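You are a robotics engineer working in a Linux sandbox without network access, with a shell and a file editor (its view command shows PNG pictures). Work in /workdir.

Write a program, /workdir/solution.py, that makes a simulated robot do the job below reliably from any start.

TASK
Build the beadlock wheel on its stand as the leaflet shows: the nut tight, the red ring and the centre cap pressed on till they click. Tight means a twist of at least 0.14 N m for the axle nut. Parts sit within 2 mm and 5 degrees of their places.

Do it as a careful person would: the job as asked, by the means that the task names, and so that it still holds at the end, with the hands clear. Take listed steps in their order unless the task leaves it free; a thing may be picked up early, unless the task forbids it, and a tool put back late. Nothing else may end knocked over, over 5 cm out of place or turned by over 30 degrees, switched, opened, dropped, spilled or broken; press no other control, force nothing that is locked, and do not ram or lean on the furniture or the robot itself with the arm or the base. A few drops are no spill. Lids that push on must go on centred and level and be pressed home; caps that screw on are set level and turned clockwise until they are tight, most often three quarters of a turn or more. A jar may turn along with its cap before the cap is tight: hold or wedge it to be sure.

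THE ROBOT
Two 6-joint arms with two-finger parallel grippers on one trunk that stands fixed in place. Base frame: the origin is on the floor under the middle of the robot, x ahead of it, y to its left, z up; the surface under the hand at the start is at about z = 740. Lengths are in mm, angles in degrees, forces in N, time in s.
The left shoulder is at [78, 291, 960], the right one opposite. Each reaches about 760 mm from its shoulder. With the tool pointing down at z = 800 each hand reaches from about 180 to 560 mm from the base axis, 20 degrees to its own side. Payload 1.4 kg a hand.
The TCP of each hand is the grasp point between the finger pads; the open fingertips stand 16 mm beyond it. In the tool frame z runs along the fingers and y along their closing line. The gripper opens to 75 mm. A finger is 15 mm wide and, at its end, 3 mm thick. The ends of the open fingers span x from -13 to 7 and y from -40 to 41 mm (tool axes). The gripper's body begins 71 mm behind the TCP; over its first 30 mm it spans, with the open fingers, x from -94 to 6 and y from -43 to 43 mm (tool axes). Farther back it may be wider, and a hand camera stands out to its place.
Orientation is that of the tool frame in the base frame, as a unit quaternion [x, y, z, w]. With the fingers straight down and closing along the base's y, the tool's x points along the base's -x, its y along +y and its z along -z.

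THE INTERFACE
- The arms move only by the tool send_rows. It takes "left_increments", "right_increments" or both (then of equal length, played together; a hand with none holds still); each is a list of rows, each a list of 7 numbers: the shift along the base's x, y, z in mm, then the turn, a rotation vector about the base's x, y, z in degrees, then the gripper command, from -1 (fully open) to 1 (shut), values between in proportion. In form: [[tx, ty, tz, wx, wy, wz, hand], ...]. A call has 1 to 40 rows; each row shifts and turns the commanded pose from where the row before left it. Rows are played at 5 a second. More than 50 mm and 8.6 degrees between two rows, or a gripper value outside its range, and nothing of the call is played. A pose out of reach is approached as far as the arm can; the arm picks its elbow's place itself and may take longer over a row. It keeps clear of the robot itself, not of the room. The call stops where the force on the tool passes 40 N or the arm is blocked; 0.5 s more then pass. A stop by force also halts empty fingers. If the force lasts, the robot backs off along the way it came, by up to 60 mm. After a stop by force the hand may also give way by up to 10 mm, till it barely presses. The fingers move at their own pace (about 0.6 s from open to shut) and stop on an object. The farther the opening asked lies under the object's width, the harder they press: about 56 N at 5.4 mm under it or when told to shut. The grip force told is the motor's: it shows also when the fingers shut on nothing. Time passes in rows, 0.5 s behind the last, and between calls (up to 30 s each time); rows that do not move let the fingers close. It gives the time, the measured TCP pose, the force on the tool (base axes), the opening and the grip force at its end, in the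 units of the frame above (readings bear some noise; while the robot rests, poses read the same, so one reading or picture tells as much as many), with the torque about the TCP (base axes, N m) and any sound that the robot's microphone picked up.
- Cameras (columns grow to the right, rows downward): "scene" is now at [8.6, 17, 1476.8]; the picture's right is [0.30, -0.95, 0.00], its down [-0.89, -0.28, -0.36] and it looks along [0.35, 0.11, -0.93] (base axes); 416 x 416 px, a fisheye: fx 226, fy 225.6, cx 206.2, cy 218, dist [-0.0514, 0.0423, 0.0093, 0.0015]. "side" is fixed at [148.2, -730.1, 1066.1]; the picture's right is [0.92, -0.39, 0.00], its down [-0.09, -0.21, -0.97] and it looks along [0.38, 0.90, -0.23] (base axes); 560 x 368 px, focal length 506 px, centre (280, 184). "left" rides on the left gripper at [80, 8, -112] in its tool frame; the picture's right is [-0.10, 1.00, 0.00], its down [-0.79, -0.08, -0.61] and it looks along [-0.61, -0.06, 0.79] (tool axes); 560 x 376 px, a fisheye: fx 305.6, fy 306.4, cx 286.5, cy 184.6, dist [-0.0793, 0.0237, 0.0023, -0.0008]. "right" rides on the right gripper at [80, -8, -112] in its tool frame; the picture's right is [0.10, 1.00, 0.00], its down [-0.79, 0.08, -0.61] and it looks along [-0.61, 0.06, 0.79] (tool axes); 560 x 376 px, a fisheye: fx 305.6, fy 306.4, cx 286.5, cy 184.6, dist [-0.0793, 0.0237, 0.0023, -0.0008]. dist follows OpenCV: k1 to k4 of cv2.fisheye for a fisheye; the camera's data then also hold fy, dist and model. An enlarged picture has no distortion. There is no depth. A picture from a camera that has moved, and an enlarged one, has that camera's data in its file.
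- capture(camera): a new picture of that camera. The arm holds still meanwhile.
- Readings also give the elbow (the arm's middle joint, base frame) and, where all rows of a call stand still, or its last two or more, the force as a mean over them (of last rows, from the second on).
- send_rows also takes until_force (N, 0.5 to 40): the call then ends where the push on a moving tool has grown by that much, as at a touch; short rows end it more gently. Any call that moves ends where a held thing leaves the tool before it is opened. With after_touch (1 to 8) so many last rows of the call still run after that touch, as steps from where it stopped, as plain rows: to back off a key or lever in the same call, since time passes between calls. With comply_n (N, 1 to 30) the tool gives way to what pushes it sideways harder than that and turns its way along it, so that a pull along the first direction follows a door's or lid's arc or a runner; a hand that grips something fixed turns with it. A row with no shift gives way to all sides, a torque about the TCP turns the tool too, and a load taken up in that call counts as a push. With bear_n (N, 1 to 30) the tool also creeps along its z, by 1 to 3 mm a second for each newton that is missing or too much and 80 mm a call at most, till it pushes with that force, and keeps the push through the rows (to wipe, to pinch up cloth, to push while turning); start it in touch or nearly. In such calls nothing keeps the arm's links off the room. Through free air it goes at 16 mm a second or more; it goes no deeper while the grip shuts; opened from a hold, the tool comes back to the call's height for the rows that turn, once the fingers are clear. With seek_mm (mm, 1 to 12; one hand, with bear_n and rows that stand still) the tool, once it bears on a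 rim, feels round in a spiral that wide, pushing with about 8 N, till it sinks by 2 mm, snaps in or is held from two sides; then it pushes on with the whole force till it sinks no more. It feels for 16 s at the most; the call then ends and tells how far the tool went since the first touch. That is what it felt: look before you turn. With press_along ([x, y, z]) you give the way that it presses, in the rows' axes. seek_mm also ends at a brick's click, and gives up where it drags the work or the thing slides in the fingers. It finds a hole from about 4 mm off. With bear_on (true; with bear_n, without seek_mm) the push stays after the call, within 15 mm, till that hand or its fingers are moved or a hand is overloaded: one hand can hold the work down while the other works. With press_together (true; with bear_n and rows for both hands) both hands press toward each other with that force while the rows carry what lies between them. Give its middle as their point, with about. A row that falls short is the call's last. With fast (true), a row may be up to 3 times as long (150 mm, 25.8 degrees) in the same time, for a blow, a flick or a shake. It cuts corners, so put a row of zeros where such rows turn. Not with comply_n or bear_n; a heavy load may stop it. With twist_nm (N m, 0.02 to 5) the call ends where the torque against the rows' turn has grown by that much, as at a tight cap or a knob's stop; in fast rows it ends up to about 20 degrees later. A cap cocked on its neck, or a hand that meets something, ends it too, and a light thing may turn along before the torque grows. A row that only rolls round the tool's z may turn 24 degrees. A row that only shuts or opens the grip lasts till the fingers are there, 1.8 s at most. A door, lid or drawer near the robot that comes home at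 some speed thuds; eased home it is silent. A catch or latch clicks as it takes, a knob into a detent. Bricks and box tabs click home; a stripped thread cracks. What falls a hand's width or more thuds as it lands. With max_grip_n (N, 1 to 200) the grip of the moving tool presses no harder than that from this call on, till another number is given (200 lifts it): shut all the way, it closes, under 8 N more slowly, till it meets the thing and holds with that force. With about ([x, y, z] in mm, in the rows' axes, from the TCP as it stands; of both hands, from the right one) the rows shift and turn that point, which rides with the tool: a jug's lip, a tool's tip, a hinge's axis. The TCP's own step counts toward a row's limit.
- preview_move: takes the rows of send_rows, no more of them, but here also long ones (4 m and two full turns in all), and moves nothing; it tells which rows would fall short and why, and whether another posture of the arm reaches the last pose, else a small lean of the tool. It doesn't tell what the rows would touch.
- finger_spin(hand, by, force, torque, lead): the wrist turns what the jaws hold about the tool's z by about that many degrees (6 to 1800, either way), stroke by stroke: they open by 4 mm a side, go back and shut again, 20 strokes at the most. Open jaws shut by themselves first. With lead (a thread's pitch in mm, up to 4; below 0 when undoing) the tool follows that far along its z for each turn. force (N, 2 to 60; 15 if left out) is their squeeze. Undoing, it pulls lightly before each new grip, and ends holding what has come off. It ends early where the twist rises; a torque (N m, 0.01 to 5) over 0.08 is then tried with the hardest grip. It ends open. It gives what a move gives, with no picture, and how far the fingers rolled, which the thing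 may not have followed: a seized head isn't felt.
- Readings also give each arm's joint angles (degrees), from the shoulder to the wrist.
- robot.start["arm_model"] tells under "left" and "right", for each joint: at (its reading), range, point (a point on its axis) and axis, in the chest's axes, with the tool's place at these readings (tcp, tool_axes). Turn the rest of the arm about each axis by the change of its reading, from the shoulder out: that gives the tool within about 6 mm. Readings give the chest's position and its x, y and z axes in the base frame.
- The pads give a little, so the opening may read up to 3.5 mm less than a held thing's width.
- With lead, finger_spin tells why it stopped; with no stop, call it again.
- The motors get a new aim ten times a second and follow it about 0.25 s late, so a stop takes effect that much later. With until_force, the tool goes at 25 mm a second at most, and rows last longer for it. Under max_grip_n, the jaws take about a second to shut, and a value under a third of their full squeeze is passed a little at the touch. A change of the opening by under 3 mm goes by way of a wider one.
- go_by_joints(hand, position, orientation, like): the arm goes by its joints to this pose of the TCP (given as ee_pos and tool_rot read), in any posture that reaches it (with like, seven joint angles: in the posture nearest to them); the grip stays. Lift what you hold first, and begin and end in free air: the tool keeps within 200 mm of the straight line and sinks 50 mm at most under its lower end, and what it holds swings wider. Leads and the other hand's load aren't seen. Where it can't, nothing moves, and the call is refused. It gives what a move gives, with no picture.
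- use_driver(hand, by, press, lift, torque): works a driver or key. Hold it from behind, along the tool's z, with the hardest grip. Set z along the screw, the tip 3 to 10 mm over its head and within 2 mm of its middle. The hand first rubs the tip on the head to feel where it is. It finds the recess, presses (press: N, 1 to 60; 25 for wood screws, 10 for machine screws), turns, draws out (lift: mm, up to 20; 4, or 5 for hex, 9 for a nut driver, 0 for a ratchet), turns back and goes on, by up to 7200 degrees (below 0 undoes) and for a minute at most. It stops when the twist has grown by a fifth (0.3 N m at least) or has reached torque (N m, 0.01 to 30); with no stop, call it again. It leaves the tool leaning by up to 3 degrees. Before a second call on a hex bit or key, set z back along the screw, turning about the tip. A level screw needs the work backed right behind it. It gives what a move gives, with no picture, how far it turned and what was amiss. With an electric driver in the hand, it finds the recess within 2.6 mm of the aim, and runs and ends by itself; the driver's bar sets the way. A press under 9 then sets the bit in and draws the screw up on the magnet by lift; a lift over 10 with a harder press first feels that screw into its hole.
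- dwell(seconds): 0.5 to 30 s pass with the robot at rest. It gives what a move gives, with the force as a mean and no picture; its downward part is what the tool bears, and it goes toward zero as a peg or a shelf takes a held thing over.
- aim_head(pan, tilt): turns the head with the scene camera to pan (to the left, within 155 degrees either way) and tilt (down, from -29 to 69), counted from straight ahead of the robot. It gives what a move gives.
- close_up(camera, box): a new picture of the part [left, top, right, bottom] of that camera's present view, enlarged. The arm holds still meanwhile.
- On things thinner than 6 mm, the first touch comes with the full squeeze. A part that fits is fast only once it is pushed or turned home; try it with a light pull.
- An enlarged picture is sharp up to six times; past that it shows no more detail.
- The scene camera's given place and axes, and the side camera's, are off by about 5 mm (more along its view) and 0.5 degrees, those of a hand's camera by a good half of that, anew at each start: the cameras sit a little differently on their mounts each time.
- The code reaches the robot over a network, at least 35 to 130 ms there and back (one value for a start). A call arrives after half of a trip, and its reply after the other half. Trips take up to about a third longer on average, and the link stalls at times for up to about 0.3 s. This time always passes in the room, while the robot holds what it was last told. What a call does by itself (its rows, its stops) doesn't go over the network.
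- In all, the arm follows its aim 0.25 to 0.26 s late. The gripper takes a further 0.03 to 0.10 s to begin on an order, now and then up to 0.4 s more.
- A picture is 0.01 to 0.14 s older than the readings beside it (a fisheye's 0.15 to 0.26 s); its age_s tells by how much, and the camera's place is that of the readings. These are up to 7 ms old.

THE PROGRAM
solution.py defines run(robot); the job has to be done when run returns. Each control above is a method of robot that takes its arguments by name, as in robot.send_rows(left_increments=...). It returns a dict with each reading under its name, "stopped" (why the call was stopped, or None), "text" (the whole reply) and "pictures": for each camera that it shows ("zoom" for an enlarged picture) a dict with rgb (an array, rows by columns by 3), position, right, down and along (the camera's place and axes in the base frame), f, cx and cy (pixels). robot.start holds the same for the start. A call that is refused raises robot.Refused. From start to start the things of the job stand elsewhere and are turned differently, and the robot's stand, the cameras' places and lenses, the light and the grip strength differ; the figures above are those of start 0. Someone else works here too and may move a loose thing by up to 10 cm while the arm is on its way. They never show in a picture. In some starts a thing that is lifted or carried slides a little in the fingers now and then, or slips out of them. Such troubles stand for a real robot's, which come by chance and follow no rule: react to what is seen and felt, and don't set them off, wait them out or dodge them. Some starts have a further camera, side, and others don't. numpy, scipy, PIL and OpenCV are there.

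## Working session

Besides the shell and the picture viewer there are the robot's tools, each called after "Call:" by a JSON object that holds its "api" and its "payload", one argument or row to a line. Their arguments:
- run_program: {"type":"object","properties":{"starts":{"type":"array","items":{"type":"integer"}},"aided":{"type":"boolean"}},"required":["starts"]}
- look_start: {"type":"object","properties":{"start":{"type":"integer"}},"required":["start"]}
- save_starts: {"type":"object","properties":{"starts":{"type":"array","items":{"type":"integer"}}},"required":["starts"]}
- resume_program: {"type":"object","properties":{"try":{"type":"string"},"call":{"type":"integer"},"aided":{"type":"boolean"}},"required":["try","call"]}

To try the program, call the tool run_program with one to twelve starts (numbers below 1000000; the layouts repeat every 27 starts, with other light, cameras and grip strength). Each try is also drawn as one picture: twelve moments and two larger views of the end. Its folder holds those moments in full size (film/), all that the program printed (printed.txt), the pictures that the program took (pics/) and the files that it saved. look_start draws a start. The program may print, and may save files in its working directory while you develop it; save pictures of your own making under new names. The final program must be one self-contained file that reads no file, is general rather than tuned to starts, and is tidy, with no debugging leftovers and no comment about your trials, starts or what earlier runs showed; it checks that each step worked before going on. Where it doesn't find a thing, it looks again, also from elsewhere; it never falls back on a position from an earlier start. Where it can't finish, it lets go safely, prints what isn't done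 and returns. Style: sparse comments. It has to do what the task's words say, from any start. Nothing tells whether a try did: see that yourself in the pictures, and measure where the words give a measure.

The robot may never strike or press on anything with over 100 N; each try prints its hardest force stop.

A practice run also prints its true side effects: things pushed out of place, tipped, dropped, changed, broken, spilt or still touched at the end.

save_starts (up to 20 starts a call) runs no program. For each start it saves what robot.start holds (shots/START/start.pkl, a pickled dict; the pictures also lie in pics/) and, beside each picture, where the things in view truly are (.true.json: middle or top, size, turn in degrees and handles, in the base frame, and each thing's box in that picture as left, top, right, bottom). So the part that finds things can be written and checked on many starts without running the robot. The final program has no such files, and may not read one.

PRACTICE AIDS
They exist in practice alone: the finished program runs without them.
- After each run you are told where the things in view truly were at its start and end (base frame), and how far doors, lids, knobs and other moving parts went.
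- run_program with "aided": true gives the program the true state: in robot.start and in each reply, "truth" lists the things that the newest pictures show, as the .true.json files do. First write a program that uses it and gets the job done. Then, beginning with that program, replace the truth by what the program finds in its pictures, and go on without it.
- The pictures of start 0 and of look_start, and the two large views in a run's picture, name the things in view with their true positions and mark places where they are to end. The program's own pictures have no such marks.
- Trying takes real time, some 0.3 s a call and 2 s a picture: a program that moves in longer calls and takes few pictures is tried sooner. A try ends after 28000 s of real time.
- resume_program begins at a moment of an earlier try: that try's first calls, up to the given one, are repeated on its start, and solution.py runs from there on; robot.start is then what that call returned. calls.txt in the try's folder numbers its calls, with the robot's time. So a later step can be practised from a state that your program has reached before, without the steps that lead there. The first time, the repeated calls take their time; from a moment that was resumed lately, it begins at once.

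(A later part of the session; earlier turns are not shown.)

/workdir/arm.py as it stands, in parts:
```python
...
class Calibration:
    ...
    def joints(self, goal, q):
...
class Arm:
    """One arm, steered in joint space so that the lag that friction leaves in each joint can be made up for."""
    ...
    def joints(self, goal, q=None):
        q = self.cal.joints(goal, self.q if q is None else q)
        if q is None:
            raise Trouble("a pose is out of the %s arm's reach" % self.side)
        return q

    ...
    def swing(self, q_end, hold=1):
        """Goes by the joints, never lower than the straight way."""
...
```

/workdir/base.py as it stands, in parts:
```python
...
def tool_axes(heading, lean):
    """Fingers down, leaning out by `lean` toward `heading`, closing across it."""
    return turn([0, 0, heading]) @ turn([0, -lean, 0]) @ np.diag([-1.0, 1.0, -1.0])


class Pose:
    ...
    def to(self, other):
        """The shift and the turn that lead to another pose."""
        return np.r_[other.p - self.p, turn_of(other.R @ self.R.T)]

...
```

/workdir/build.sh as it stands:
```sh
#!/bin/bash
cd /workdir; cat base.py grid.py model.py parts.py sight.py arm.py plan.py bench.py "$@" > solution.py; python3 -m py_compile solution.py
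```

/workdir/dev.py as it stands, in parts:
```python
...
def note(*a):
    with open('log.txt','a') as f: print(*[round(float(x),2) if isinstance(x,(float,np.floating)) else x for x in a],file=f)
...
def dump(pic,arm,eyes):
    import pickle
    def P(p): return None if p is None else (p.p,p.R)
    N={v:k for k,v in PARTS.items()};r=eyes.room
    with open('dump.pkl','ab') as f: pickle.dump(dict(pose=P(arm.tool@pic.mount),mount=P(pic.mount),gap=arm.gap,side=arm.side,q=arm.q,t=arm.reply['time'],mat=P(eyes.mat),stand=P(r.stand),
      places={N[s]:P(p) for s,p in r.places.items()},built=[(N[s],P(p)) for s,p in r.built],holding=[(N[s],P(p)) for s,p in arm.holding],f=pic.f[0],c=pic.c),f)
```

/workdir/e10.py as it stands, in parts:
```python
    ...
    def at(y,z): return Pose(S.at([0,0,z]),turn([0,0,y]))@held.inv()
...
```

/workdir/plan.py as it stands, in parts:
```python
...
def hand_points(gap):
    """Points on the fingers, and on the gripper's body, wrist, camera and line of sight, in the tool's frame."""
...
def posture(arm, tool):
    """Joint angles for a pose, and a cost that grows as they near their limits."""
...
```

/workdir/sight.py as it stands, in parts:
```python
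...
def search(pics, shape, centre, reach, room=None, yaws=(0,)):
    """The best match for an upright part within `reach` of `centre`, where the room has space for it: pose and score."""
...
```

```bash
cd /workdir && grep -l preview e*.py; cat e9.py; ls runs; for r in runs/020_start10; do head -c 3000 $r/log.txt; done
```

```text
e9.py

def run(robot):
    A=[Arm(robot,'left'),Arm(robot,'right')]
    for a in A: a.swing(a.joints(Pose([260,340*a.sign,990],tool_axes(14*a.sign,0))))
    a=A[0];g=Pinch(19,36,3,6);room=Room();room.stand=Pose([2000,0,0]);first=True
    for heading,lean in ((0,0),(-45,0),(-75,0),(-90,0),(-105,0),(-90,20),(-110,20),(-110,30),(-130,30),(-140,40),(-150,50)):
        for x in range(270,150,-8):
            T=g.tool([x,40,TABLE],heading,lean);U=T.shifted([80,0,150]);V=T.shifted([0,0,150])
            r=robot.preview_move(left_increments=[[*a.sent.to(U),-1],[*U.to(V),-1],[*V.to(T),-1]])
            bad='short' in r['text'] and 'no row' not in r['text'].lower()
            if first: note(r['text'],list(r));first=False;good=r['text'][:25]
            if r['text'][:25]!=good: break
        f,b=hand_points(36);b=T.at(b)
        note(heading,lean,'x',x,'body minx',b[:60,0].min(),'wrist',b[60:84,0].min(),'lens',b[84:102,0].min(),posture(a,T)[0],r['text'][:260])
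003_start2
004_start2
005_start2
006_start2
007_start2
007_start24
008_start0
008_start1
008_start10
008_start11
008_start17
008_start18
008_start2
008_start22
008_start23
008_start26
008_start5
008_start8
009_start2
010_start2
011_start2
012_start2
013_start2
014_start2
015_start2
016_start2
017_start2
018_start2
019_start2
020_start10
020_start2
021_start1
021_start2
fingers [ 3.66 -2.33 -2.08] 0.82
anchor [ 7.7   0.52 -0.06  2.8  -1.72 -4.91] [ 5.51 -4.59  0.  ] 0.18 0.62
   fix [-3.44 -3.92 -0.37 -0.05 -0.82 -0.02] 3 [0.25 0.31 0.47]
   locate [463.94 294.74 740.  ] 65.0 0.65 True
   fix [-0.37  0.69  0.34  0.03 -0.13  0.19] 4 [0.24 0.29 0.47]
   hand [-0.72 -0.79 -0.66  0.49  0.01 -0.01] 0.84 [-0.48 -0.36 -1.63  0.24 -0.1   0.07] 0.85
TYRE 37 9 0 err 0.54 1.01 gap 41.03 41.7 41.3 41.3 moved [0.22 0.4  0.45] tilt 0.39 0.84
   fix [-0.13 -0.05 -0.34  0.07  0.08 -0.14] 2 [0.25 0.31 0.47]
   locate [460.73 294.41 740.  ] 65.0 0.66 True
   fix [ 6.79  4.27 -0.08 -1.48  2.21 -0.19] 159 [0.39 0.41 0.63]
   fix [ 0.18  0.42  0.26 -0.04 -0.07  0.03] 1 [0.24 0.47 0.36]
   hand [-0.12 -1.02 -0.65  0.37  0.01 -0.01] 0.85 [-1.39 -2.18  1.57  0.61 -3.24 -3.6 ] 0.97
TYRE 37 9 -2 err -0.41 0.9 gap 41.03 41.3 41.7 41.7 moved [-0.9   2.39 -0.2 ] tilt 0.9 0.97
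   fix [ 7.83  3.62 -0.25 -1.62  2.69 -0.42] 212 [0.45 0.43 0.67]
   fix [ 0.1  -0.59  0.01 -0.    0.   -0.18] 3 [0.27 0.55 0.38]
   locate [460.45 295.17 740.  ] 65.0 0.67 True
   fix [ 6.16  5.58 -0.69 -1.47  2.05 -0.06] 170 [0.38 0.38 0.63]
   fix [-0.23  1.53 -0.37  0.02 -0.1   0.17] 7 [0.23 0.47 0.36]
   hand [ 0.07 -0.15 -0.34 -0.69  0.42 -0.22] 0.13 [ -2.73 -17.42   2.35  16.19  -2.52  -3.13] 0.87
TYRE 37 9 2 err -2.28 -2.85 gap 41.03 32.1 30.8 30.9 moved [-3.37 -0.05 -5.71] tilt 15.94 0.87
STOPPED stopped in row 4 (left hand): the arm was blocked; the commanded pose is now the measured one
   fix [ 0.04 -1.96  0.1   0.01  0.14 -0.09] 8 [0.24 0.3  0.48]
   locate [467.44 283.49 740.  ] 65.0 0.72 True
   fix [ 0.16  1.59  0.13  0.06 -0.06  0.19] 8 [0.23 0.32 0.42]
   hand [ 0.18 -0.52 -0.26  0.1  -0.29  0.15] 0.93 [-0.09 -0.81  0.26  0.33 -3.19 -3.57] 0.95
TYRE 37 5 0 err -2.09 0.87 gap 38.93 41.3 41.2 41.2 moved [0.3  3.45 4.63] tilt 0.3 0.93
   fix [-0.41  0.03 -0.58 -0.08  0.23  0.15] 5 [0.24 0.29 0.41]
   locate [463.23 280.91 740.  ] 65.0 0.67 True
   fix [ 0.18  0.06  0.27  0.09 -0.28  0.05] 4 [0.23 0.28 0.4 ]
   hand [-0.17  0.04  0.03  0.19  0.14 -0.07] 0.1 [  0.83 -17.53  -1.88  20.68  -1.32  -3.53] 0.83
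TYRE 37 5 -2 err 0.41 0.71 gap 38.93 32.0 31.2 31.2 moved [-1.65  2.85 -2.52] tilt 20.31 0.83
   fix [-6.92 -2.43 -1.75  0.8  -2.31  0.24] 157 [0.34 0.36 0.51]
   fix [-0.37  0.48 -0.36 -0.09  0.15  0.02] 2 [0.24 0.45 0.41]
   locate [462.6  266.53 740.  ] 65.0 0.73 True
   fix [ 0.18  0.11  0.26  0.1  -0.18  0.03] 2 [0.22 0.27 0.33]
   hand [ 0.05  0.08  0.2   0.08 -1.03  0.56] 0.06 [  1.24 -18.74  -1.05  22.18  -2.35  -2.7 ] 0.82
TYRE 37 5 2 err 1.12 2.13 gap 38.93 32.9 30.8 30.7 moved [1.36 2.57 1.22] tilt 21.71 0.82
   fix [-6.19 -5.21 -3.04  1.39 -2.72  0.3 ] 211 [0.26 0.33 0.51]
   fix [-10.83 -16.78  -1.64   3.12  -3.16   2.24] 327 [0.46 1.26 1.03]
   fix [ 0.04 -1.79 -0.14  0.12  0.03 -0.23] 8 [0.13 0.27 0.2 ]
   locate [461.43 250.91 740.  ] 65.0 0.84 True
   fix [-5.69 -1.41 -1.72  1.1  -2.45  0.63] 188 [0.29 0.36 0.38]
   fix [ 0.14  1.34  0.0
```

```bash
cd /workdir && cat > e11.py <<'E'

def run(robot):
    import pickle
    A=[Arm(robot,'left'),Arm(robot,'right')]
    for a in A: a.swing(a.joints(Pose([215,340*a.sign,990],tool_axes(14*a.sign,0))))
    a=A[0];out=[]
    for y,z in ((10,760),(10,745),(150,760),(10,875),(330,750)):
      for heading in (30,0,-30,-60,-80,-100,-120,-150,-180):
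        for lean in (-25,0,20,40):
            T=Pose([320,y,z],tool_axes(heading,lean));V=Pose([330,y,880],T.R)
            q=posture(a,Pose([240,y,z],T.R))[0]
            if q is None: continue
            rows=[[*a.sent.to(V),-1],[*V.to(T),-1]]+[[-4,0,0,0,0,0,-1]]*38
            try: r=robot.preview_move(left_increments=rows)
            except robot.Refused as e: note('refused',e);continue
            out.append((y,z,heading,lean,r['text']))
    pickle.dump(out,open('prev.pkl','wb'))
E
./build.sh devdata.py dev.py e11.py
```

```text
(no output)
```

Call:
{"api": "run_program", "payload": {
  "starts": [1]
}}

```text
start 1: the program ran to its end; ended at 18 s after 146 calls; force stops 0; side effects: none; picture: runs/022_start1/film.png
truly, at the start (base frame, mm): hexagon hub middle [377.0, 61.0, 758.0], turned 158.0 degrees; back rim half middle [472.0, 163.0, 748.0], turned 15.0 degrees; brass weight ring middle [236.0, 9.0, 753.0], turned -152.0 degrees; crawler tyre middle [591.0, 41.0, 762.0], turned 92.0 degrees; front rim half middle [301.0, -135.0, 753.0], turned 154.0 degrees; axle nut middle [494.0, -115.0, 748.0], turned -76.0 degrees; beadlock ring middle [356.0, -229.0, 743.0], turned -13.0 degrees; centre cap middle [255.0, -78.0, 745.0], turned 25.0 degrees; door lever middle [467.0, 483.0, 1021.0], turned to -0.0 degrees (shut 0.0, open 40.0); door middle [263.0, 687.0, 999.0], turned to 0.0 degrees (shut 0.0, open 100.0); wheel leaflet middle [566.0, -316.0, 873.0], turned -128.0 degrees; wheel stand middle [410.0, -35.0, 776.0], turned -135.0 degrees; printed bumper middle [131.0, -251.0, 749.0], turned -51.0 degrees
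truly, at the end (base frame, mm): hexagon hub middle [377.0, 61.0, 758.0], turned 158.0 degrees; back rim half middle [472.0, 163.0, 748.0], turned 15.0 degrees; brass weight ring middle [236.0, 9.0, 753.0], turned -152.0 degrees; crawler tyre middle [591.0, 41.0, 762.0], turned 92.0 degrees; front rim half middle [301.0, -135.0, 753.0], turned 154.0 degrees; axle nut middle [494.0, -115.0, 748.0], turned -76.0 degrees; beadlock ring middle [356.0, -229.0, 743.0], turned -13.0 degrees; centre cap middle [255.0, -78.0, 745.0], turned 25.0 degrees; printed bumper middle [131.0, -251.0, 749.0], turned -51.0 degrees; door lever middle [467.0, 483.0, 1021.0], turned to -0.0 degrees (shut 0.0, open 40.0); brown mailer left lid wing middle [92.0, -490.0, 741.0], turned to 0.0 degrees (shut 90.0, open 0.0); door middle [263.0, 687.0, 999.0], turned to 0.0 degrees (shut 0.0, open 100.0); brown mailer lid middle [22.0, -560.0, 741.0], turned to -0.0 degrees (shut 90.0, open 0.0); wheel leaflet middle [566.0, -316.0, 873.0], turned -128.0 degrees; brown mailer back wall middle [-33.0, -504.0, 741.0], turned to -0.0 degrees (shut 90.0, open 0.0); brown mailer tuck flap middle [75.0, -613.0, 741.0], turned to -0.0 degrees (shut 90.0, open 0.0)
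truly, parts that move: door lever turns from 0 (shut) to 40 (open) degrees: -0 at the start, -0 to -0 on the way, -0 at the end; door turns from 0 (shut) to 100 (open) degrees: 0 at the start, 0 to 0 on the way, 0 at the end; brown mailer lid turns from 90 (shut) to 0 (open) degrees: -0 at the start, -0 to -0 on the way, -0 at the end; brown mailer back wall turns from 90 (shut) to 0 (open) degrees: -0 at the start, -0 to -0 on the way, -0 at the end; brown mailer tuck flap turns from 90 (shut) to 0 (open) degrees: -0 at the start, -0 to -0 on the way, -0 at the end; brown mailer left lid wing turns from 90 (shut) to 0 (open) degrees: 0 at the start, 0 to 0 on the way, 0 at the end
```

```bash
cd /workdir && python3 -c "
import pickle,re
o=pickle.load(open('runs/022_start1/prev.pkl','rb'))
print(len(o))
for t in (o[0],o[20],o[40]): print(t[:4],t[4][:700])
"
```

```text
144
(10, 760, 30, -25) left hand would fall short: row 37, 38, 39, 40 (row 37: the arm would meet the robot's body; short by 4.0 mm and 0.0 degrees; no clear posture reaches the last pose from here; it does with the tool turned by [-15.0, 26.0, 0.0] degrees about the base axes)
(10, 760, -100, -25) left hand would fall short: row 1, 23, 24, 25, 26, 27, 28, 29, 30, 31, 32, 33, 34, 35, 36, 37, 38, 39, 40 (row 1: joint 4 at its end (1 is at the shoulder); short by 16.0 mm and 5.0 degrees; no clear posture reaches the last pose from here)
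(10, 745, 0, 40) left hand would fall short: row 4, 5, 6, 7, 8, 9, 10, 11, 12, 13, 14, 15, 16, 17, 18, 19, 20, 21, 22, 23, 24, 25, 26, 27, 28, 29, 30, 31, 32, 33, 34, 35, 36, 37, 38, 39, 40 (row 4: the arm would meet the robot's body; short by 4.0 mm and 0.0 degrees; no clear posture reaches the last pose from here)
```

```bash
cd /workdir && cat > t28.py <<'E'
import pickle,re,sys
from util import *
o=pickle.load(open('runs/022_start1/prev.pkl','rb'))
st=pickle.load(open('shots/1/start.pkl','rb'))
class R: start=st
a=Arm(R,'left')
for y,z,h,l,t in o:
    m=re.search(r'row ([\d, ]+) \(row (\d+): ([^;]*);',t)
    if not m: print(y,z,h,l,'ALL OK');continue
    rows=[int(k) for k in m.group(1).split(',')]
    k=40
    if k not in rows: print(y,z,h,l,'ok at end');continue
    while k-1 in rows: k-=1
    x=320-4*(k-2)
    T=Pose([x,y,z],tool_axes(h,l));f,b=hand_points(75);b=T.at(b);f=T.at(f)
    def d(p): return np.max([p[:,0]-164,np.abs(p[:,1])-435,p[:,2]-868],0).min()
    q=posture(a,T)[0]
    print(y,z,h,l,'x',x,'d fing %.0f body %.0f wrist %.0f lens %.0f'%(d(f),d(b[:60]),d(b[60:84]),d(b[84:102])),m.group(2),m.group(3)[:28] if 'body' not in m.group(3) else '',None if q is None else q.round())
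E
head -12 util.py; python3 t28.py
```

```text
import json,glob,pickle,sys,time,os
for _f in ('base.py','grid.py','model.py','parts.py','sight.py','arm.py','plan.py','bench.py'): exec(open('/workdir/'+_f).read())
np.set_printoptions(suppress=True,precision=2,linewidth=170)
def note(*a): print(*[round(float(x),2) if isinstance(x,(float,np.floating)) else x for x in a])
def show(*a,**k): pass
def loadp(path):
    path=path.replace('.png','')
    d=json.load(open(path+'.json'));d['rgb']=cv2.imread(path+'.png')[:,:,::-1].copy()
    return Picture(d)
def save(n,*ims,cols=None):
    cols=cols or len(ims)
    h=max(i.shape[0] for i in ims);w=max(i.shape[1] for i in ims)
10 760 30 -25 x 180 d fing -14 body 12 wrist 61 lens 20 37  [ 47.  37. 121.  28.  66.  76.]
10 760 30 0 x 196 d fing -8 body -7 wrist 30 lens -8 33  [ 57.  30. 122.  28.  90.  87.]
10 760 30 20 x 288 d fing 63 body 53 wrist 71 lens -13 10  [ 54.  36. 109.  32. 110.  84.]
10 760 30 40 x 304 d fing 63 body 44 wrist 41 lens -13 6  [ 61.  40. 107.  34. 130.  91.]
10 760 0 -25 ok at end
10 760 0 0 ALL OK
10 760 0 20 x 296 d fing 96 body 88 wrist 77 lens -13 8  [ 53.  34. 114.  20. 106.  51.]
10 760 0 40 x 316 d fing 97 body 79 wrist 45 lens -12 3  [ 58.  32. 125.  -1. 123.  51.]
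10 760 -30 -25 x 180 d fing -14 body 12 wrist 61 lens 20 1 joint 4 at its end (1 is at  [58. 54. 87. 61. 79. 26.]
10 760 -30 0 x 196 d fing -8 body -7 wrist 30 lens -8 33  [ 61.  36. 112.  33.  90.  31.]
10 760 -30 20 x 280 d fing 55 body 45 wrist 63 lens -21 12  [ 54.  31. 120.  11.  98.  22.]
10 760 -30 40 x 296 d fing 55 body 36 wrist 33 lens -21 8  [ 56.  27. 138. -22. 106.  20.]
10 760 -60 -25 x 204 d fing -6 body -0 wrist 49 lens 20 1 joint 4 at its end (1 is at  [63. 60. 75. 70. 89.  2.]
10 760 -60 0 x 216 d fing -6 body -7 wrist 34 lens -8 28  [ 62.  38. 107.  35.  90.   2.]
10 760 -60 20 x 228 d fing -5 body -15 wrist 23 lens -28 25  [ 60.  26. 129.   5.  90.  -0.]
10 760 -60 40 x 240 d fing -3 body -17 wrist 14 lens -26 22  [ 58.  22. 148. -30.  88.  -2.]
10 760 -80 -25 x 216 d fing -5 body -7 wrist 27 lens 23 1 joint 4 at its end (1 is at  [ 66.  61.  74.  69.  96. -12.]
10 760 -80 0 x 220 d fing -5 body -7 wrist 22 lens 17 27  [ 63.  38. 107.  35.  90. -17.]
10 760 -80 20 x 224 d fing -5 body -13 wrist 26 lens 12 26  [ 60.  26. 129.   6.  83. -19.]
10 760 -80 40 x 228 d fing -4 body -14 wrist 21 lens 13 25  [ 54.  22. 147. -27.  74. -20.]
10 760 -100 -25 x 236 d fing -7 body -15 wrist 14 lens 51 1 joint 4 at its end (1 is at  [ 68.  58.  79.  65. 103. -29.]
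10 760 -100 0 x 236 d fing -3 body -7 wrist 23 lens 61 23  [ 63.  38. 107.  35.  90. -37.]
10 760 -100 20 x 232 d fing -2 body 4 wrist 30 lens 63 24  [ 58.  28. 126.  12.  77. -41.]
10 760 -100 40 x 228 d fing 4 body 3 wrist 31 lens 63 25  [ 50.  24. 141. -13.  61. -42.]
10 760 -120 -25 x 260 d fing -13 body -25 wrist 9 lens 81 17  [ 69.  54.  88.  55. 109. -48.]
10 760 -120 0 x 260 d fing -3 body -7 wrist 33 lens 109 17  [ 61.  38. 107.  35.  90. -58.]
10 760 -120 20 x 244 d fing -4 body 10 wrist 41 lens 111 21  [ 55.  30. 120.  21.  72. -63.]
10 760 -120 40 x 232 d fing 7 body 16 wrist 55 lens 111 24  [ 47.  28. 130.   8.  52. -68.]
10 760 -150 -25 x 276 d fing -18 body -32 wrist -9 lens 109 13  [ 71.  43. 108.  34. 115. -78.]
10 760 -150 0 x 272 d fing -3 body -6 wrist 28 lens 153 14  [ 61.  36. 112.  33.  90. -89.]
10 760 -150 20 x 248 d fing -1 body 7 wrist 47 lens 161 20  [ 54.  34. 114.  35.  70. -96.]
10 760 -150 40 x 220 d fing 7 body 11 wrist 64 lens 154 27  [  49.   37.  114.   39.   51. -105.]
10 760 -180 -25 x 324 d fing 45 body 32 wrist 9 lens 170 1 joint 6 at its end (1 is at  None
10 745 30 -25 x 176 d fing -18 body 8 wrist 57 lens 5 38  [ 48.  40. 122.  24.  66.  77.]
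10 745 30 0 x 248 d fing 44 body 42 wrist 82 lens -5 20  [ 50.  37. 114.  29.  90.  80.]
10 745 30 20 x 288 d fing 63 body 53 wrist 71 lens -13 10  [ 54.  38. 110.  30. 110.  84.]
10 745 30 40 x 300 d fing 59 body 40 wrist 37 lens -17 7  [ 62.  42. 107.  32. 130.  92.]
10 745 0 -25 ok at end
10 745 0 0 x 252 d fing 76 body 78 wrist 91 lens -1 19  [ 51.  41. 107.  32.  90.  51.]
10 745 0 20 x 296 d fing 96 body 88 wrist 75 lens -13 8  [ 53.  36. 114.  17. 106.  51.]
10 745 0 40 x 312 d fing 93 body 75 wrist 40 lens -16 4  [ 58.  35. 125.  -4. 123.  51.]
10 745 -30 -25 x 176 d fing -18 body 8 wrist 57 lens 5 1 joint 4 at its end (1 is at  [58. 56. 88. 59. 78. 26.]
10 745 -30 0 x 240 d fing 36 body 34 wrist 74 lens -13 22  [ 55.  42. 105.  33.  90.  25.]
10 745 -30 20 x 280 d fing 55 body 45 wrist 63 lens -21 12  [ 54.  33. 121.   8.  98.  22.]
10 745 -30 40 x 292 d fing 51 body 32 wrist 29 lens -25 9  [ 56.  30. 138. -26. 107.  21.]
10 745 -60 -25 x 204 d fing -6 body -0 wrist 49 lens 5 1 joint 4 at its end (1 is at  [63. 62. 75. 68. 89.  2.]
10 745 -60 0 x 216 d fing -6 body -10 wrist 34 lens -13 28  [ 62.  41. 107.  32.  90.   2.]
10 745 -60 20 x 228 d fing -5 body -15 wrist 23 lens -29 25  [ 60.  29. 129.   2.  90.  -0.]
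10 745 -60 40 x 236 d fing -7 body -21 wrist 10 lens -30 23  [ 58.  27. 149. -35.  89.  -1.]
10 745 -80 -25 x 216 d fing -5 body -7 wrist 27 lens 23 1 joint 4 at its end (1 is at  [ 66.  63.  74.  68.  96. -12.]
10 745 -80 0 x 220 d fing -5 body -11 wrist 22 lens 14 27  [ 63.  41. 107.  32.  90. -17.]
10 745 -80 20 x 224 d fing -5 body -13 wrist 18 lens 12 26  [ 60.  29. 129.   3.  83. -19.]
10 745 -80 40 x 228 d fing -4 body -14 wrist 14 lens 13 25  [ 54.  26. 148. -31.  74. -20.]
10 745 -100 -25 x 228 d fing -15 body -23 wrist 6 lens 43 1 joint 4 at its end (1 is at  [ 69.  60.  80.  62. 102. -28.]
10 745 -100 0 x 236 d fing -3 body -9 wrist 23 lens 61 23  [ 63.  41. 107.  32.  90. -37.]
10 745 -100 20 x 232 d fing -2 body -3 wrist 27 lens 63 24  [ 58.  30. 126.   9.  77. -41.]
10 745 -100 40 x 228 d fing 1 body 1 wrist 31 lens 63 25  [ 50.  27. 141. -17.  61. -42.]
10 745 -120 -25 x 244 d fing -29 body -41 wrist -7 lens 65 21  [ 71.  55.  89.  53. 108. -46.]
10 745 -120 0 x 260 d fing -3 body -8 wrist 33 lens 109 17  [ 61.  41. 107.  32.  90. -58.]
10 745 -120 20 x 244 d fing -4 body 4 wrist 41 lens 111 21  [ 55.  33. 121.  18.  72. -63.]
10 745 -120 40 x 232 d fing 3 body 15 wrist 55 lens 111 24  [ 47.  31. 131.   4.  52. -68.]
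10 745 -150 -25 x 276 d fing -18 body -32 wrist -9 lens 109 13  [ 71.  46. 108.  31. 115. -78.]
10 745 -150 0 x 272 d fing -3 body -6 wrist 28 lens 153 14  [ 61.  38. 112.  30.  90. -89.]
10 745 -150 20 x 248 d fing -1 body 4 wrist 47 lens 161 20  [ 54.  36. 114.  32.  70. -96.]
10 745 -150 40 x 220 d fing 3 body 11 wrist 64 lens 154 27  [  49.   39.  114.   36.   51. -105.]
10 745 -180 -25 x 324 d fing 45 body 32 wrist 9 lens 170 1 joint 6 at its end (1 is at  None
150 760 30 -25 x 180 d fing -14 body 12 wrist 61 lens 20 37  [ 24.  29. 140.  27.  70.  51.]
150 760 30 0 x 196 d fing -8 body -7 wrist 30 lens -8 33  [ 36.  14. 148.  17.  90.  66.]
150 760 30 20 x 288 d fing 63 body 53 wrist 71 lens -13 10  [ 36.  19. 138.  14. 108.  65.]
150 760 30 40 x 304 d fing 63 body 44 wrist 41 lens -13 6  [ 46.  22. 142.   5. 129.  72.]
150 760 0 -25 ALL OK
150 760 0 0 x 168 d fing -8 body -6 wrist 22 lens -8 40  [ 45.  14. 149.  17.  90.  45.]
150 760 0 20 x 296 d fing 96 body 88 wrist 77 lens -13 8  [ 34.  18. 141.   4. 101.  33.]
150 760 0 40 x 320 d fing 101 body 83 wrist 49 lens -8 2  [ 39.  18. 153. -25. 114.  32.]
150 760 -30 -25 x 176 d fing -18 body 8 wrist 57 lens 20 38  [ 44.  38. 121.  45.  84.  13.]
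150 760 -30 0 x 196 d fing -8 body -7 wrist 30 lens -8 33  [ 45.  19. 141.  20.  90.  15.]
150 760 -30 20 x 280 d fing 55 body 45 wrist 63 lens -21 12  [ 35.  16. 146.  -2.  92.   4.]
150 760 -60 -25 x 204 d fing -6 body -0 wrist 49 lens 20 31  [ 51.  41. 115.  48.  94.  -8.]
150 760 -60 0 x 216 d fing -6 body -7 wrist 34 lens -8 28  [ 47.  21. 138.  21.  90. -13.]
150 760 -60 20 x 228 d fing -5 body -15 wrist 23 lens -28 25  [ 40.   9. 155.  -3.  83. -18.]
150 760 -60 40 x 240 d fing -3 body -17 wrist 14 lens -26 22  [ 31.  10. 170. -36.  72. -23.]
150 760 -80 -25 x 216 d fing -5 body -7 wrist 27 lens 23 28  [ 56.  40. 117.  46. 100. -22.]
150 760 -80 0 x 220 d fing -5 body -7 wrist 22 lens 17 27  [ 49.  20. 139.  21.  90. -31.]
150 760 -80 20 x 224 d fing -5 body -13 wrist 26 lens 12 26  [ 40.   9. 154.   1.  77. -38.]
150 760 -80 40 x 228 d fing -4 body -14 wrist 21 lens 13 25  [ 27.   9. 166. -22.  59. -46.]
150 760 -100 -25 x 236 d fing -7 body -15 wrist 14 lens 51 23  [ 59.  38. 121.  41. 106. -39.]
150 760 -100 0 x 236 d fing -3 body -7 wrist 23 lens 61 23  [ 49.  20. 138.  21.  90. -51.]
150 760 -100 20 x 232 d fing -2 body 4 wrist 30 lens 63 24  [ 38.  12. 150.   9.  72. -61.]
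150 760 -100 40 x 228 d fing 4 body 3 wrist 31 lens 63 25  [ 23.  13. 157.  -0.  51. -73.]
150 760 -120 -25 x 260 d fing -13 body -25 wrist 9 lens 81 17  [ 59.  34. 128.  31. 112. -58.]
150 760 -120 0 x 260 d fing -3 body -7 wrist 33 lens 109 17  [ 47.  21. 138.  21.  90. -73.]
150 760 -120 20 x 244 d fing -4 body 10 wrist 41 lens 111 21  [ 35.  16. 144.  18.  70. -84.]
150 760 -120 40 x 232 d fing 7 body 16 wrist 55 lens 111 24  [  23.   20.  144.   22.   50. -100.]
150 760 -150 -25 x 276 d fing -18 body -32 wrist -9 lens 109 13  [ 60.  26. 144.  10. 115. -91.]
150 760 -150 0 x 272 d fing -3 body -6 wrist 28 lens 153 14  [  45.   19.  141.   20.   90. -105.]
10 875 30 -25 x 180 d fing -8 body 58 wrist 106 lens 135 37  [ 47.  20. 115.  52.  66.  76.]
10 875 30 0 x 184 d fing -5 body 78 wrist 137 lens 107 36  [ 59.  14. 114.  53.  90.  89.]
10 875 30 20 x 180 d fing -5 body 70 wrist 130 lens 70 37  [ 70.  15. 111.  58. 110. 101.]
10 875 30 40 x 172 d fing -7 body 55 wrist 109 lens 26 39  None
10 875 0 -25 ok at end
10 875 0 0 ALL OK
10 875 0 20 ALL OK
10 875 0 40 ALL OK
10 875 -30 0 x 184 d fing -5 body 78 wrist 137 lens 107 36  [ 63.  21. 103.  55.  90.  33.]
10 875 -30 20 x 180 d fing -5 body 70 wrist 130 lens 70 37  [ 69.   7. 121.  36. 103.  38.]
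10 875 -30 40 x 172 d fing -7 body 55 wrist 109 lens 26 39  [ 79.  -3. 138.  17. 119.  42.]
10 875 -60 0 x 196 d fing -6 body 78 wrist 137 lens 107 33  [ 64.  24. 100.  56.  90.   4.]
10 875 -60 20 x 196 d fing -3 body 70 wrist 130 lens 70 33  [ 65.   7. 122.  31.  92.   5.]
10 875 -60 40 x 192 d fing -5 body 55 wrist 109 lens 26 34  [ 67.  -8. 144.   4.  95.   5.]
10 875 -80 0 x 196 d fing -8 body 78 wrist 137 lens 107 33  [ 67.  24. 100.  56.  90. -13.]
10 875 -80 20 x 200 d fing -4 body 70 wrist 130 lens 70 32  [ 63.   7. 121.  32.  84. -16.]
10 875 -80 40 x 196 d fing -7 body 55 wrist 109 lens 26 33  [ 60.  -6. 142.   6.  78. -15.]
10 875 -100 -25 x 200 d fing -4 body 32 wrist 88 lens 135 1 joint 4 at its end (1 is at  [ 73.  44.  77.  82. 101. -25.]
10 875 -100 0 x 200 d fing -5 body 78 wrist 137 lens 107 32  [ 68.  23. 101.  56.  90. -32.]
10 875 -100 20 x 200 d fing -5 body 70 wrist 130 lens 70 32  [ 63.   9. 120.  36.  78. -36.]
10 875 -100 40 x 200 d fing -5 body 55 wrist 109 lens 36 32  [ 55.  -2. 136.  15.  63. -38.]
10 875 -120 -25 x 192 d fing -8 body 32 wrist 88 lens 135 34  [ 79.  38.  87.  74. 106. -39.]
10 875 -120 0 x 196 d fing -6 body 78 wrist 137 lens 107 33  [ 71.  21. 105.  55.  90. -49.]
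10 875 -120 20 x 192 d fing -8 body 70 wrist 130 lens 70 34  [ 63.  10. 118.  41.  73. -55.]
10 875 -120 40 x 196 d fing -6 body 55 wrist 109 lens 75 33  [ 53.   5. 128.  29.  54. -61.]
10 875 -150 -25 x 180 d fing -6 body 32 wrist 88 lens 135 37  [ 86.  26. 105.  60. 112. -62.]
10 875 -150 0 x 184 d fing -6 body 78 wrist 137 lens 107 36  [ 75.  16. 111.  53.  90. -75.]
10 875 -150 20 x 180 d fing -7 body 70 wrist 130 lens 95 37  [ 65.  13. 114.  52.  70. -85.]
10 875 -150 40 x 184 d fing -6 body 55 wrist 109 lens 118 36  [ 53.  16. 113.  56.  50. -98.]
10 875 -180 -25 x 324 d fing 45 body 45 wrist 88 lens 170 1 joint 6 at its end (1 is at  None
330 750 30 -25 x 176 d fing -18 body 8 wrist 57 lens 10 38  [-22.  33. 139.  34.  87.   7.]
330 750 30 0 x 244 d fing 40 body 38 wrist 78 lens -9 21  [-13.  19. 146.  16.  90.  17.]
330 750 30 20 x 288 d fing 63 body 53 wrist 71 lens -13 10  [ -6.  13. 154.  -6.  98.  23.]
330 750 0 -25 ALL OK
330 750 0 0 x 248 d fing 72 body 74 wrist 87 lens -5 20  [ -7.  20. 144.  16.  90.  -7.]
330 750 0 20 x 296 d fing 96 body 88 wrist 77 lens -13 8  [ -8.  14. 153.  -7.  87.  -7.]
330 750 -30 -25 x 176 d fing -18 body 8 wrist 57 lens 10 38  [  7.  31. 143.  30. 100. -21.]
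330 750 -30 0 x 236 d fing 32 body 30 wrist 70 lens -17 23  [ -2.  17. 149.  14.  90. -32.]
330 750 -30 20 x 280 d fing 55 body 45 wrist 63 lens -21 12  [-10.  12. 155.  -3.  77. -39.]
330 750 -60 -25 x 204 d fing -6 body -0 wrist 49 lens 10 31  [ 18.  30. 145.  25. 106. -39.]
330 750 -60 0 x 216 d fing -6 body -10 wrist 34 lens -13 28  [  3.  11. 157.  11.  90. -57.]
330 750 -60 20 x 228 d fing -5 body -15 wrist 23 lens -14 25  [-15.   7. 162.   7.  71. -74.]
330 750 -60 40 x 236 d fing -7 body -21 wrist 10 lens -7 23  [-34.  14. 159.  10.  50. -95.]
330 750 -80 -25 x 216 d fing -5 body -7 wrist 27 lens 23 28  [ 24.  27. 150.  17. 110. -53.]
330 750 -80 0 x 220 d fing -5 body -11 wrist 22 lens 14 27  [  5.  10. 160.  10.  90. -75.]
330 750 -80 20 x 224 d fing -5 body -13 wrist 20 lens 17 26  [-16.   8. 159.  15.  70. -96.]
330 750 -100 -25 x 232 d fing -11 body -19 wrist 10 lens 47 24  [ 27.  24. 157.   7. 114. -71.]
330 750 -100 0 x 236 d fing -3 body -9 wrist 23 lens 61 23  [  4.  10. 160.  11.  90. -96.]
330 750 -120 -25 x 248 d fing -25 body -37 wrist -3 lens 69 20  [ 26.  21. 166.  -9. 115. -94.]
```

```bash
cd /workdir && grep -n "seek_mm\|bear_n\|comply_n\|until_force\|twist_nm" e*.py | cut -c1-260; grep -v "fix\|   stand\|   hand\|still\|since" runs/019_start2/log.txt | cut -c1-160 | tail -62
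```

```text
   grip [-0.27 -0.48  0.01 -0.28 -0.14  0.06] 0.63
 rehearse [-3.55  3.26 -1.86] 2.7
 rehearse [ 1.3   1.41 -0.9 ] 0.67
 rehearse [-3.05  0.98 -0.93] 2.5
 rehearse [ 1.68 -1.01 -0.06] 0.61
 rehearse [-1.21 -0.3   0.34] 0.82
 try [-1.23 -0.47 52.49] 0.81 [ 0.3 -0.3  1.7] []
 deeper [-1.2  -0.52 52.46] 0.63 [-3.3  1.  -1.8] []
lowered [-3.8  1.5 -1.1]
placed [-0.17 -0.47 30.33] 0.42 0.64 0.66
hub [-0.65 -0.26 26.04] -18.84 0.7
===== front rim half 357.4
plan 1.63 left [np.float64(-33.33786385781874), 10]
   locate [467.24  31.76 740.  ] -160.99 0.7 True
plan 1.66 left [np.float64(-33.34567441604406), 10]
   locate [466.97  31.75 740.  ] -161.05 0.72 True
above [-1.06 -2.53 -1.11  0.1   0.17 -0.15]
   locate [467.09  31.69 740.  ] -161.07 0.72 True
above [-0.03  0.04 -0.04  0.07  0.08 -0.01]
down [ 0.86 -0.29 -0.58 -0.07 -0.03 -0.27] [0.6 0.2 4.2]
gap 42.1 43.4 [-0.63 -1.39 -1.71 -0.08  0.15 -0.36] [ 3.2 -2.7  0.4]
   grip [-0.05 -0.34  0.   -0.5   0.15 -0.09] 0.69
 rehearse [ 0.05  2.07 -1.3 ] 0.4
 rehearse [0.78 1.1  2.27] 0.13
 rehearse [-0.41 -0.64 -1.21] 0.34
 rehearse [-1.15 -0.31  0.33] 0.14
 rehearse [ 0.74 -1.12 -0.01] 0.07
 try [-1.28 -0.62 47.88] 0.29 [0.8 1.3 2.1] []
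 deeper [-0.61 -0.7  46.11] 0.2 [-0.2  0.5  2.2] []
lowered [0.1 0.2 2. ]
pressed [-0.43 -0.71 43.48] [-0.5  0.6  6.7]
placed [-0.27  0.14 43.76] -0.16 0.47 0.74
===== nut
plan 0.75 left [np.float64(-36.746506358505876), 10]
   locate [364.4   72.28 740.  ] -16.0 0.57 True
plan 0.76 left [np.float64(-36.76679074306108), 10]
   locate [364.41  72.16 740.  ] -16.0 0.54 True
above [-1.41 -2.88 -0.23 -0.25 -0.02 -0.13]
   locate [364.32  72.15 740.  ] -16.0 0.53 True
above [ 0.45  0.7   0.6  -0.17 -0.15  0.05]
down [ 0.2   0.36 -0.6  -0.18 -0.01 -0.06] [-0.2 -0.4  2.5]
gap 18.2 20 [-1.07 -0.46 -0.97 -0.14  0.06 -0.18] [-1.2  1.3  0.2]
   grip [ 0.33 -0.14 -0.    0.14 -0.22 -0.03] 0.56
 rehearse [ 0.16  0.25 -4.74] 0.74
 try [-0.52  1.09 71.22] 0.68 [-0.9  0.4  1.2] []
press 3 [-0.23  0.52 70.58] [-1.3 -0.1  4.2] []
press 6 [-0.85 -0.1  67.85] [-2.3  1.4  5.9] []
time: 513.8
 [('stopped', 'the arm has no room for the strokes'), ('time', 513.8), ('chest position', [-0.1, -0.2, 960.1]), ('chest axes', [[1.0, 0.0, 0.0], [0.0, 1.0, 0.0]
[465.84 169.42 822.15] 20.4 [ 3.6 -1.4  0.4] [0.01 0.15 0.04]
time: 580.8
 [('stopped', 'the grip shut on nothing'), ('time', 580.8), ('chest position', [-0.1, -0.2, 960.1]), ('chest axes', [[1.0, 0.0, 0.0], [0.0, 1.0, 0.0], [0.0, 0.0
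[460.18 174.71 822.98] 36.9 [-0.1  1.5  0.4] [0.11 0.15 0.06]
time: 582.9
 [('stopped', 'the jaws are shut, and hold nothing'), ('time', 582.9), ('chest position', [-0.1, -0.2, 960.1]), ('chest axes', [[1.0, 0.0, 0.0], [0.0, 1.0, 0.0]
[460.28 174.84 822.93] 36.9 [-3.   1.6  0.2] [ 0.14  0.13 -0.01]
time: 585.0
 [('stopped', 'the jaws are shut, and hold nothing'), ('time', 585.0), ('chest position', [-0.1, -0.2, 960.1]), ('chest axes', [[1.0, 0.0, 0.0], [0.0, 1.0, 0.0]
[460.2  174.49 823.08] 36.9 [-3.7  2.  -0.7] [0.1  0.15 0.03]
time: 587.1
 [('stopped', 'the jaws are shut, and hold nothing'), ('time', 587.1), ('chest position', [-0.1, -0.2, 960.1]), ('chest axes', [[1.0, 0.0, 0.0], [0.0, 1.0, 0.0]
[460.28 174.43 823.31] 36.6 [-4.8  2.8 -1.1] [0.13 0.16 0.04]
```

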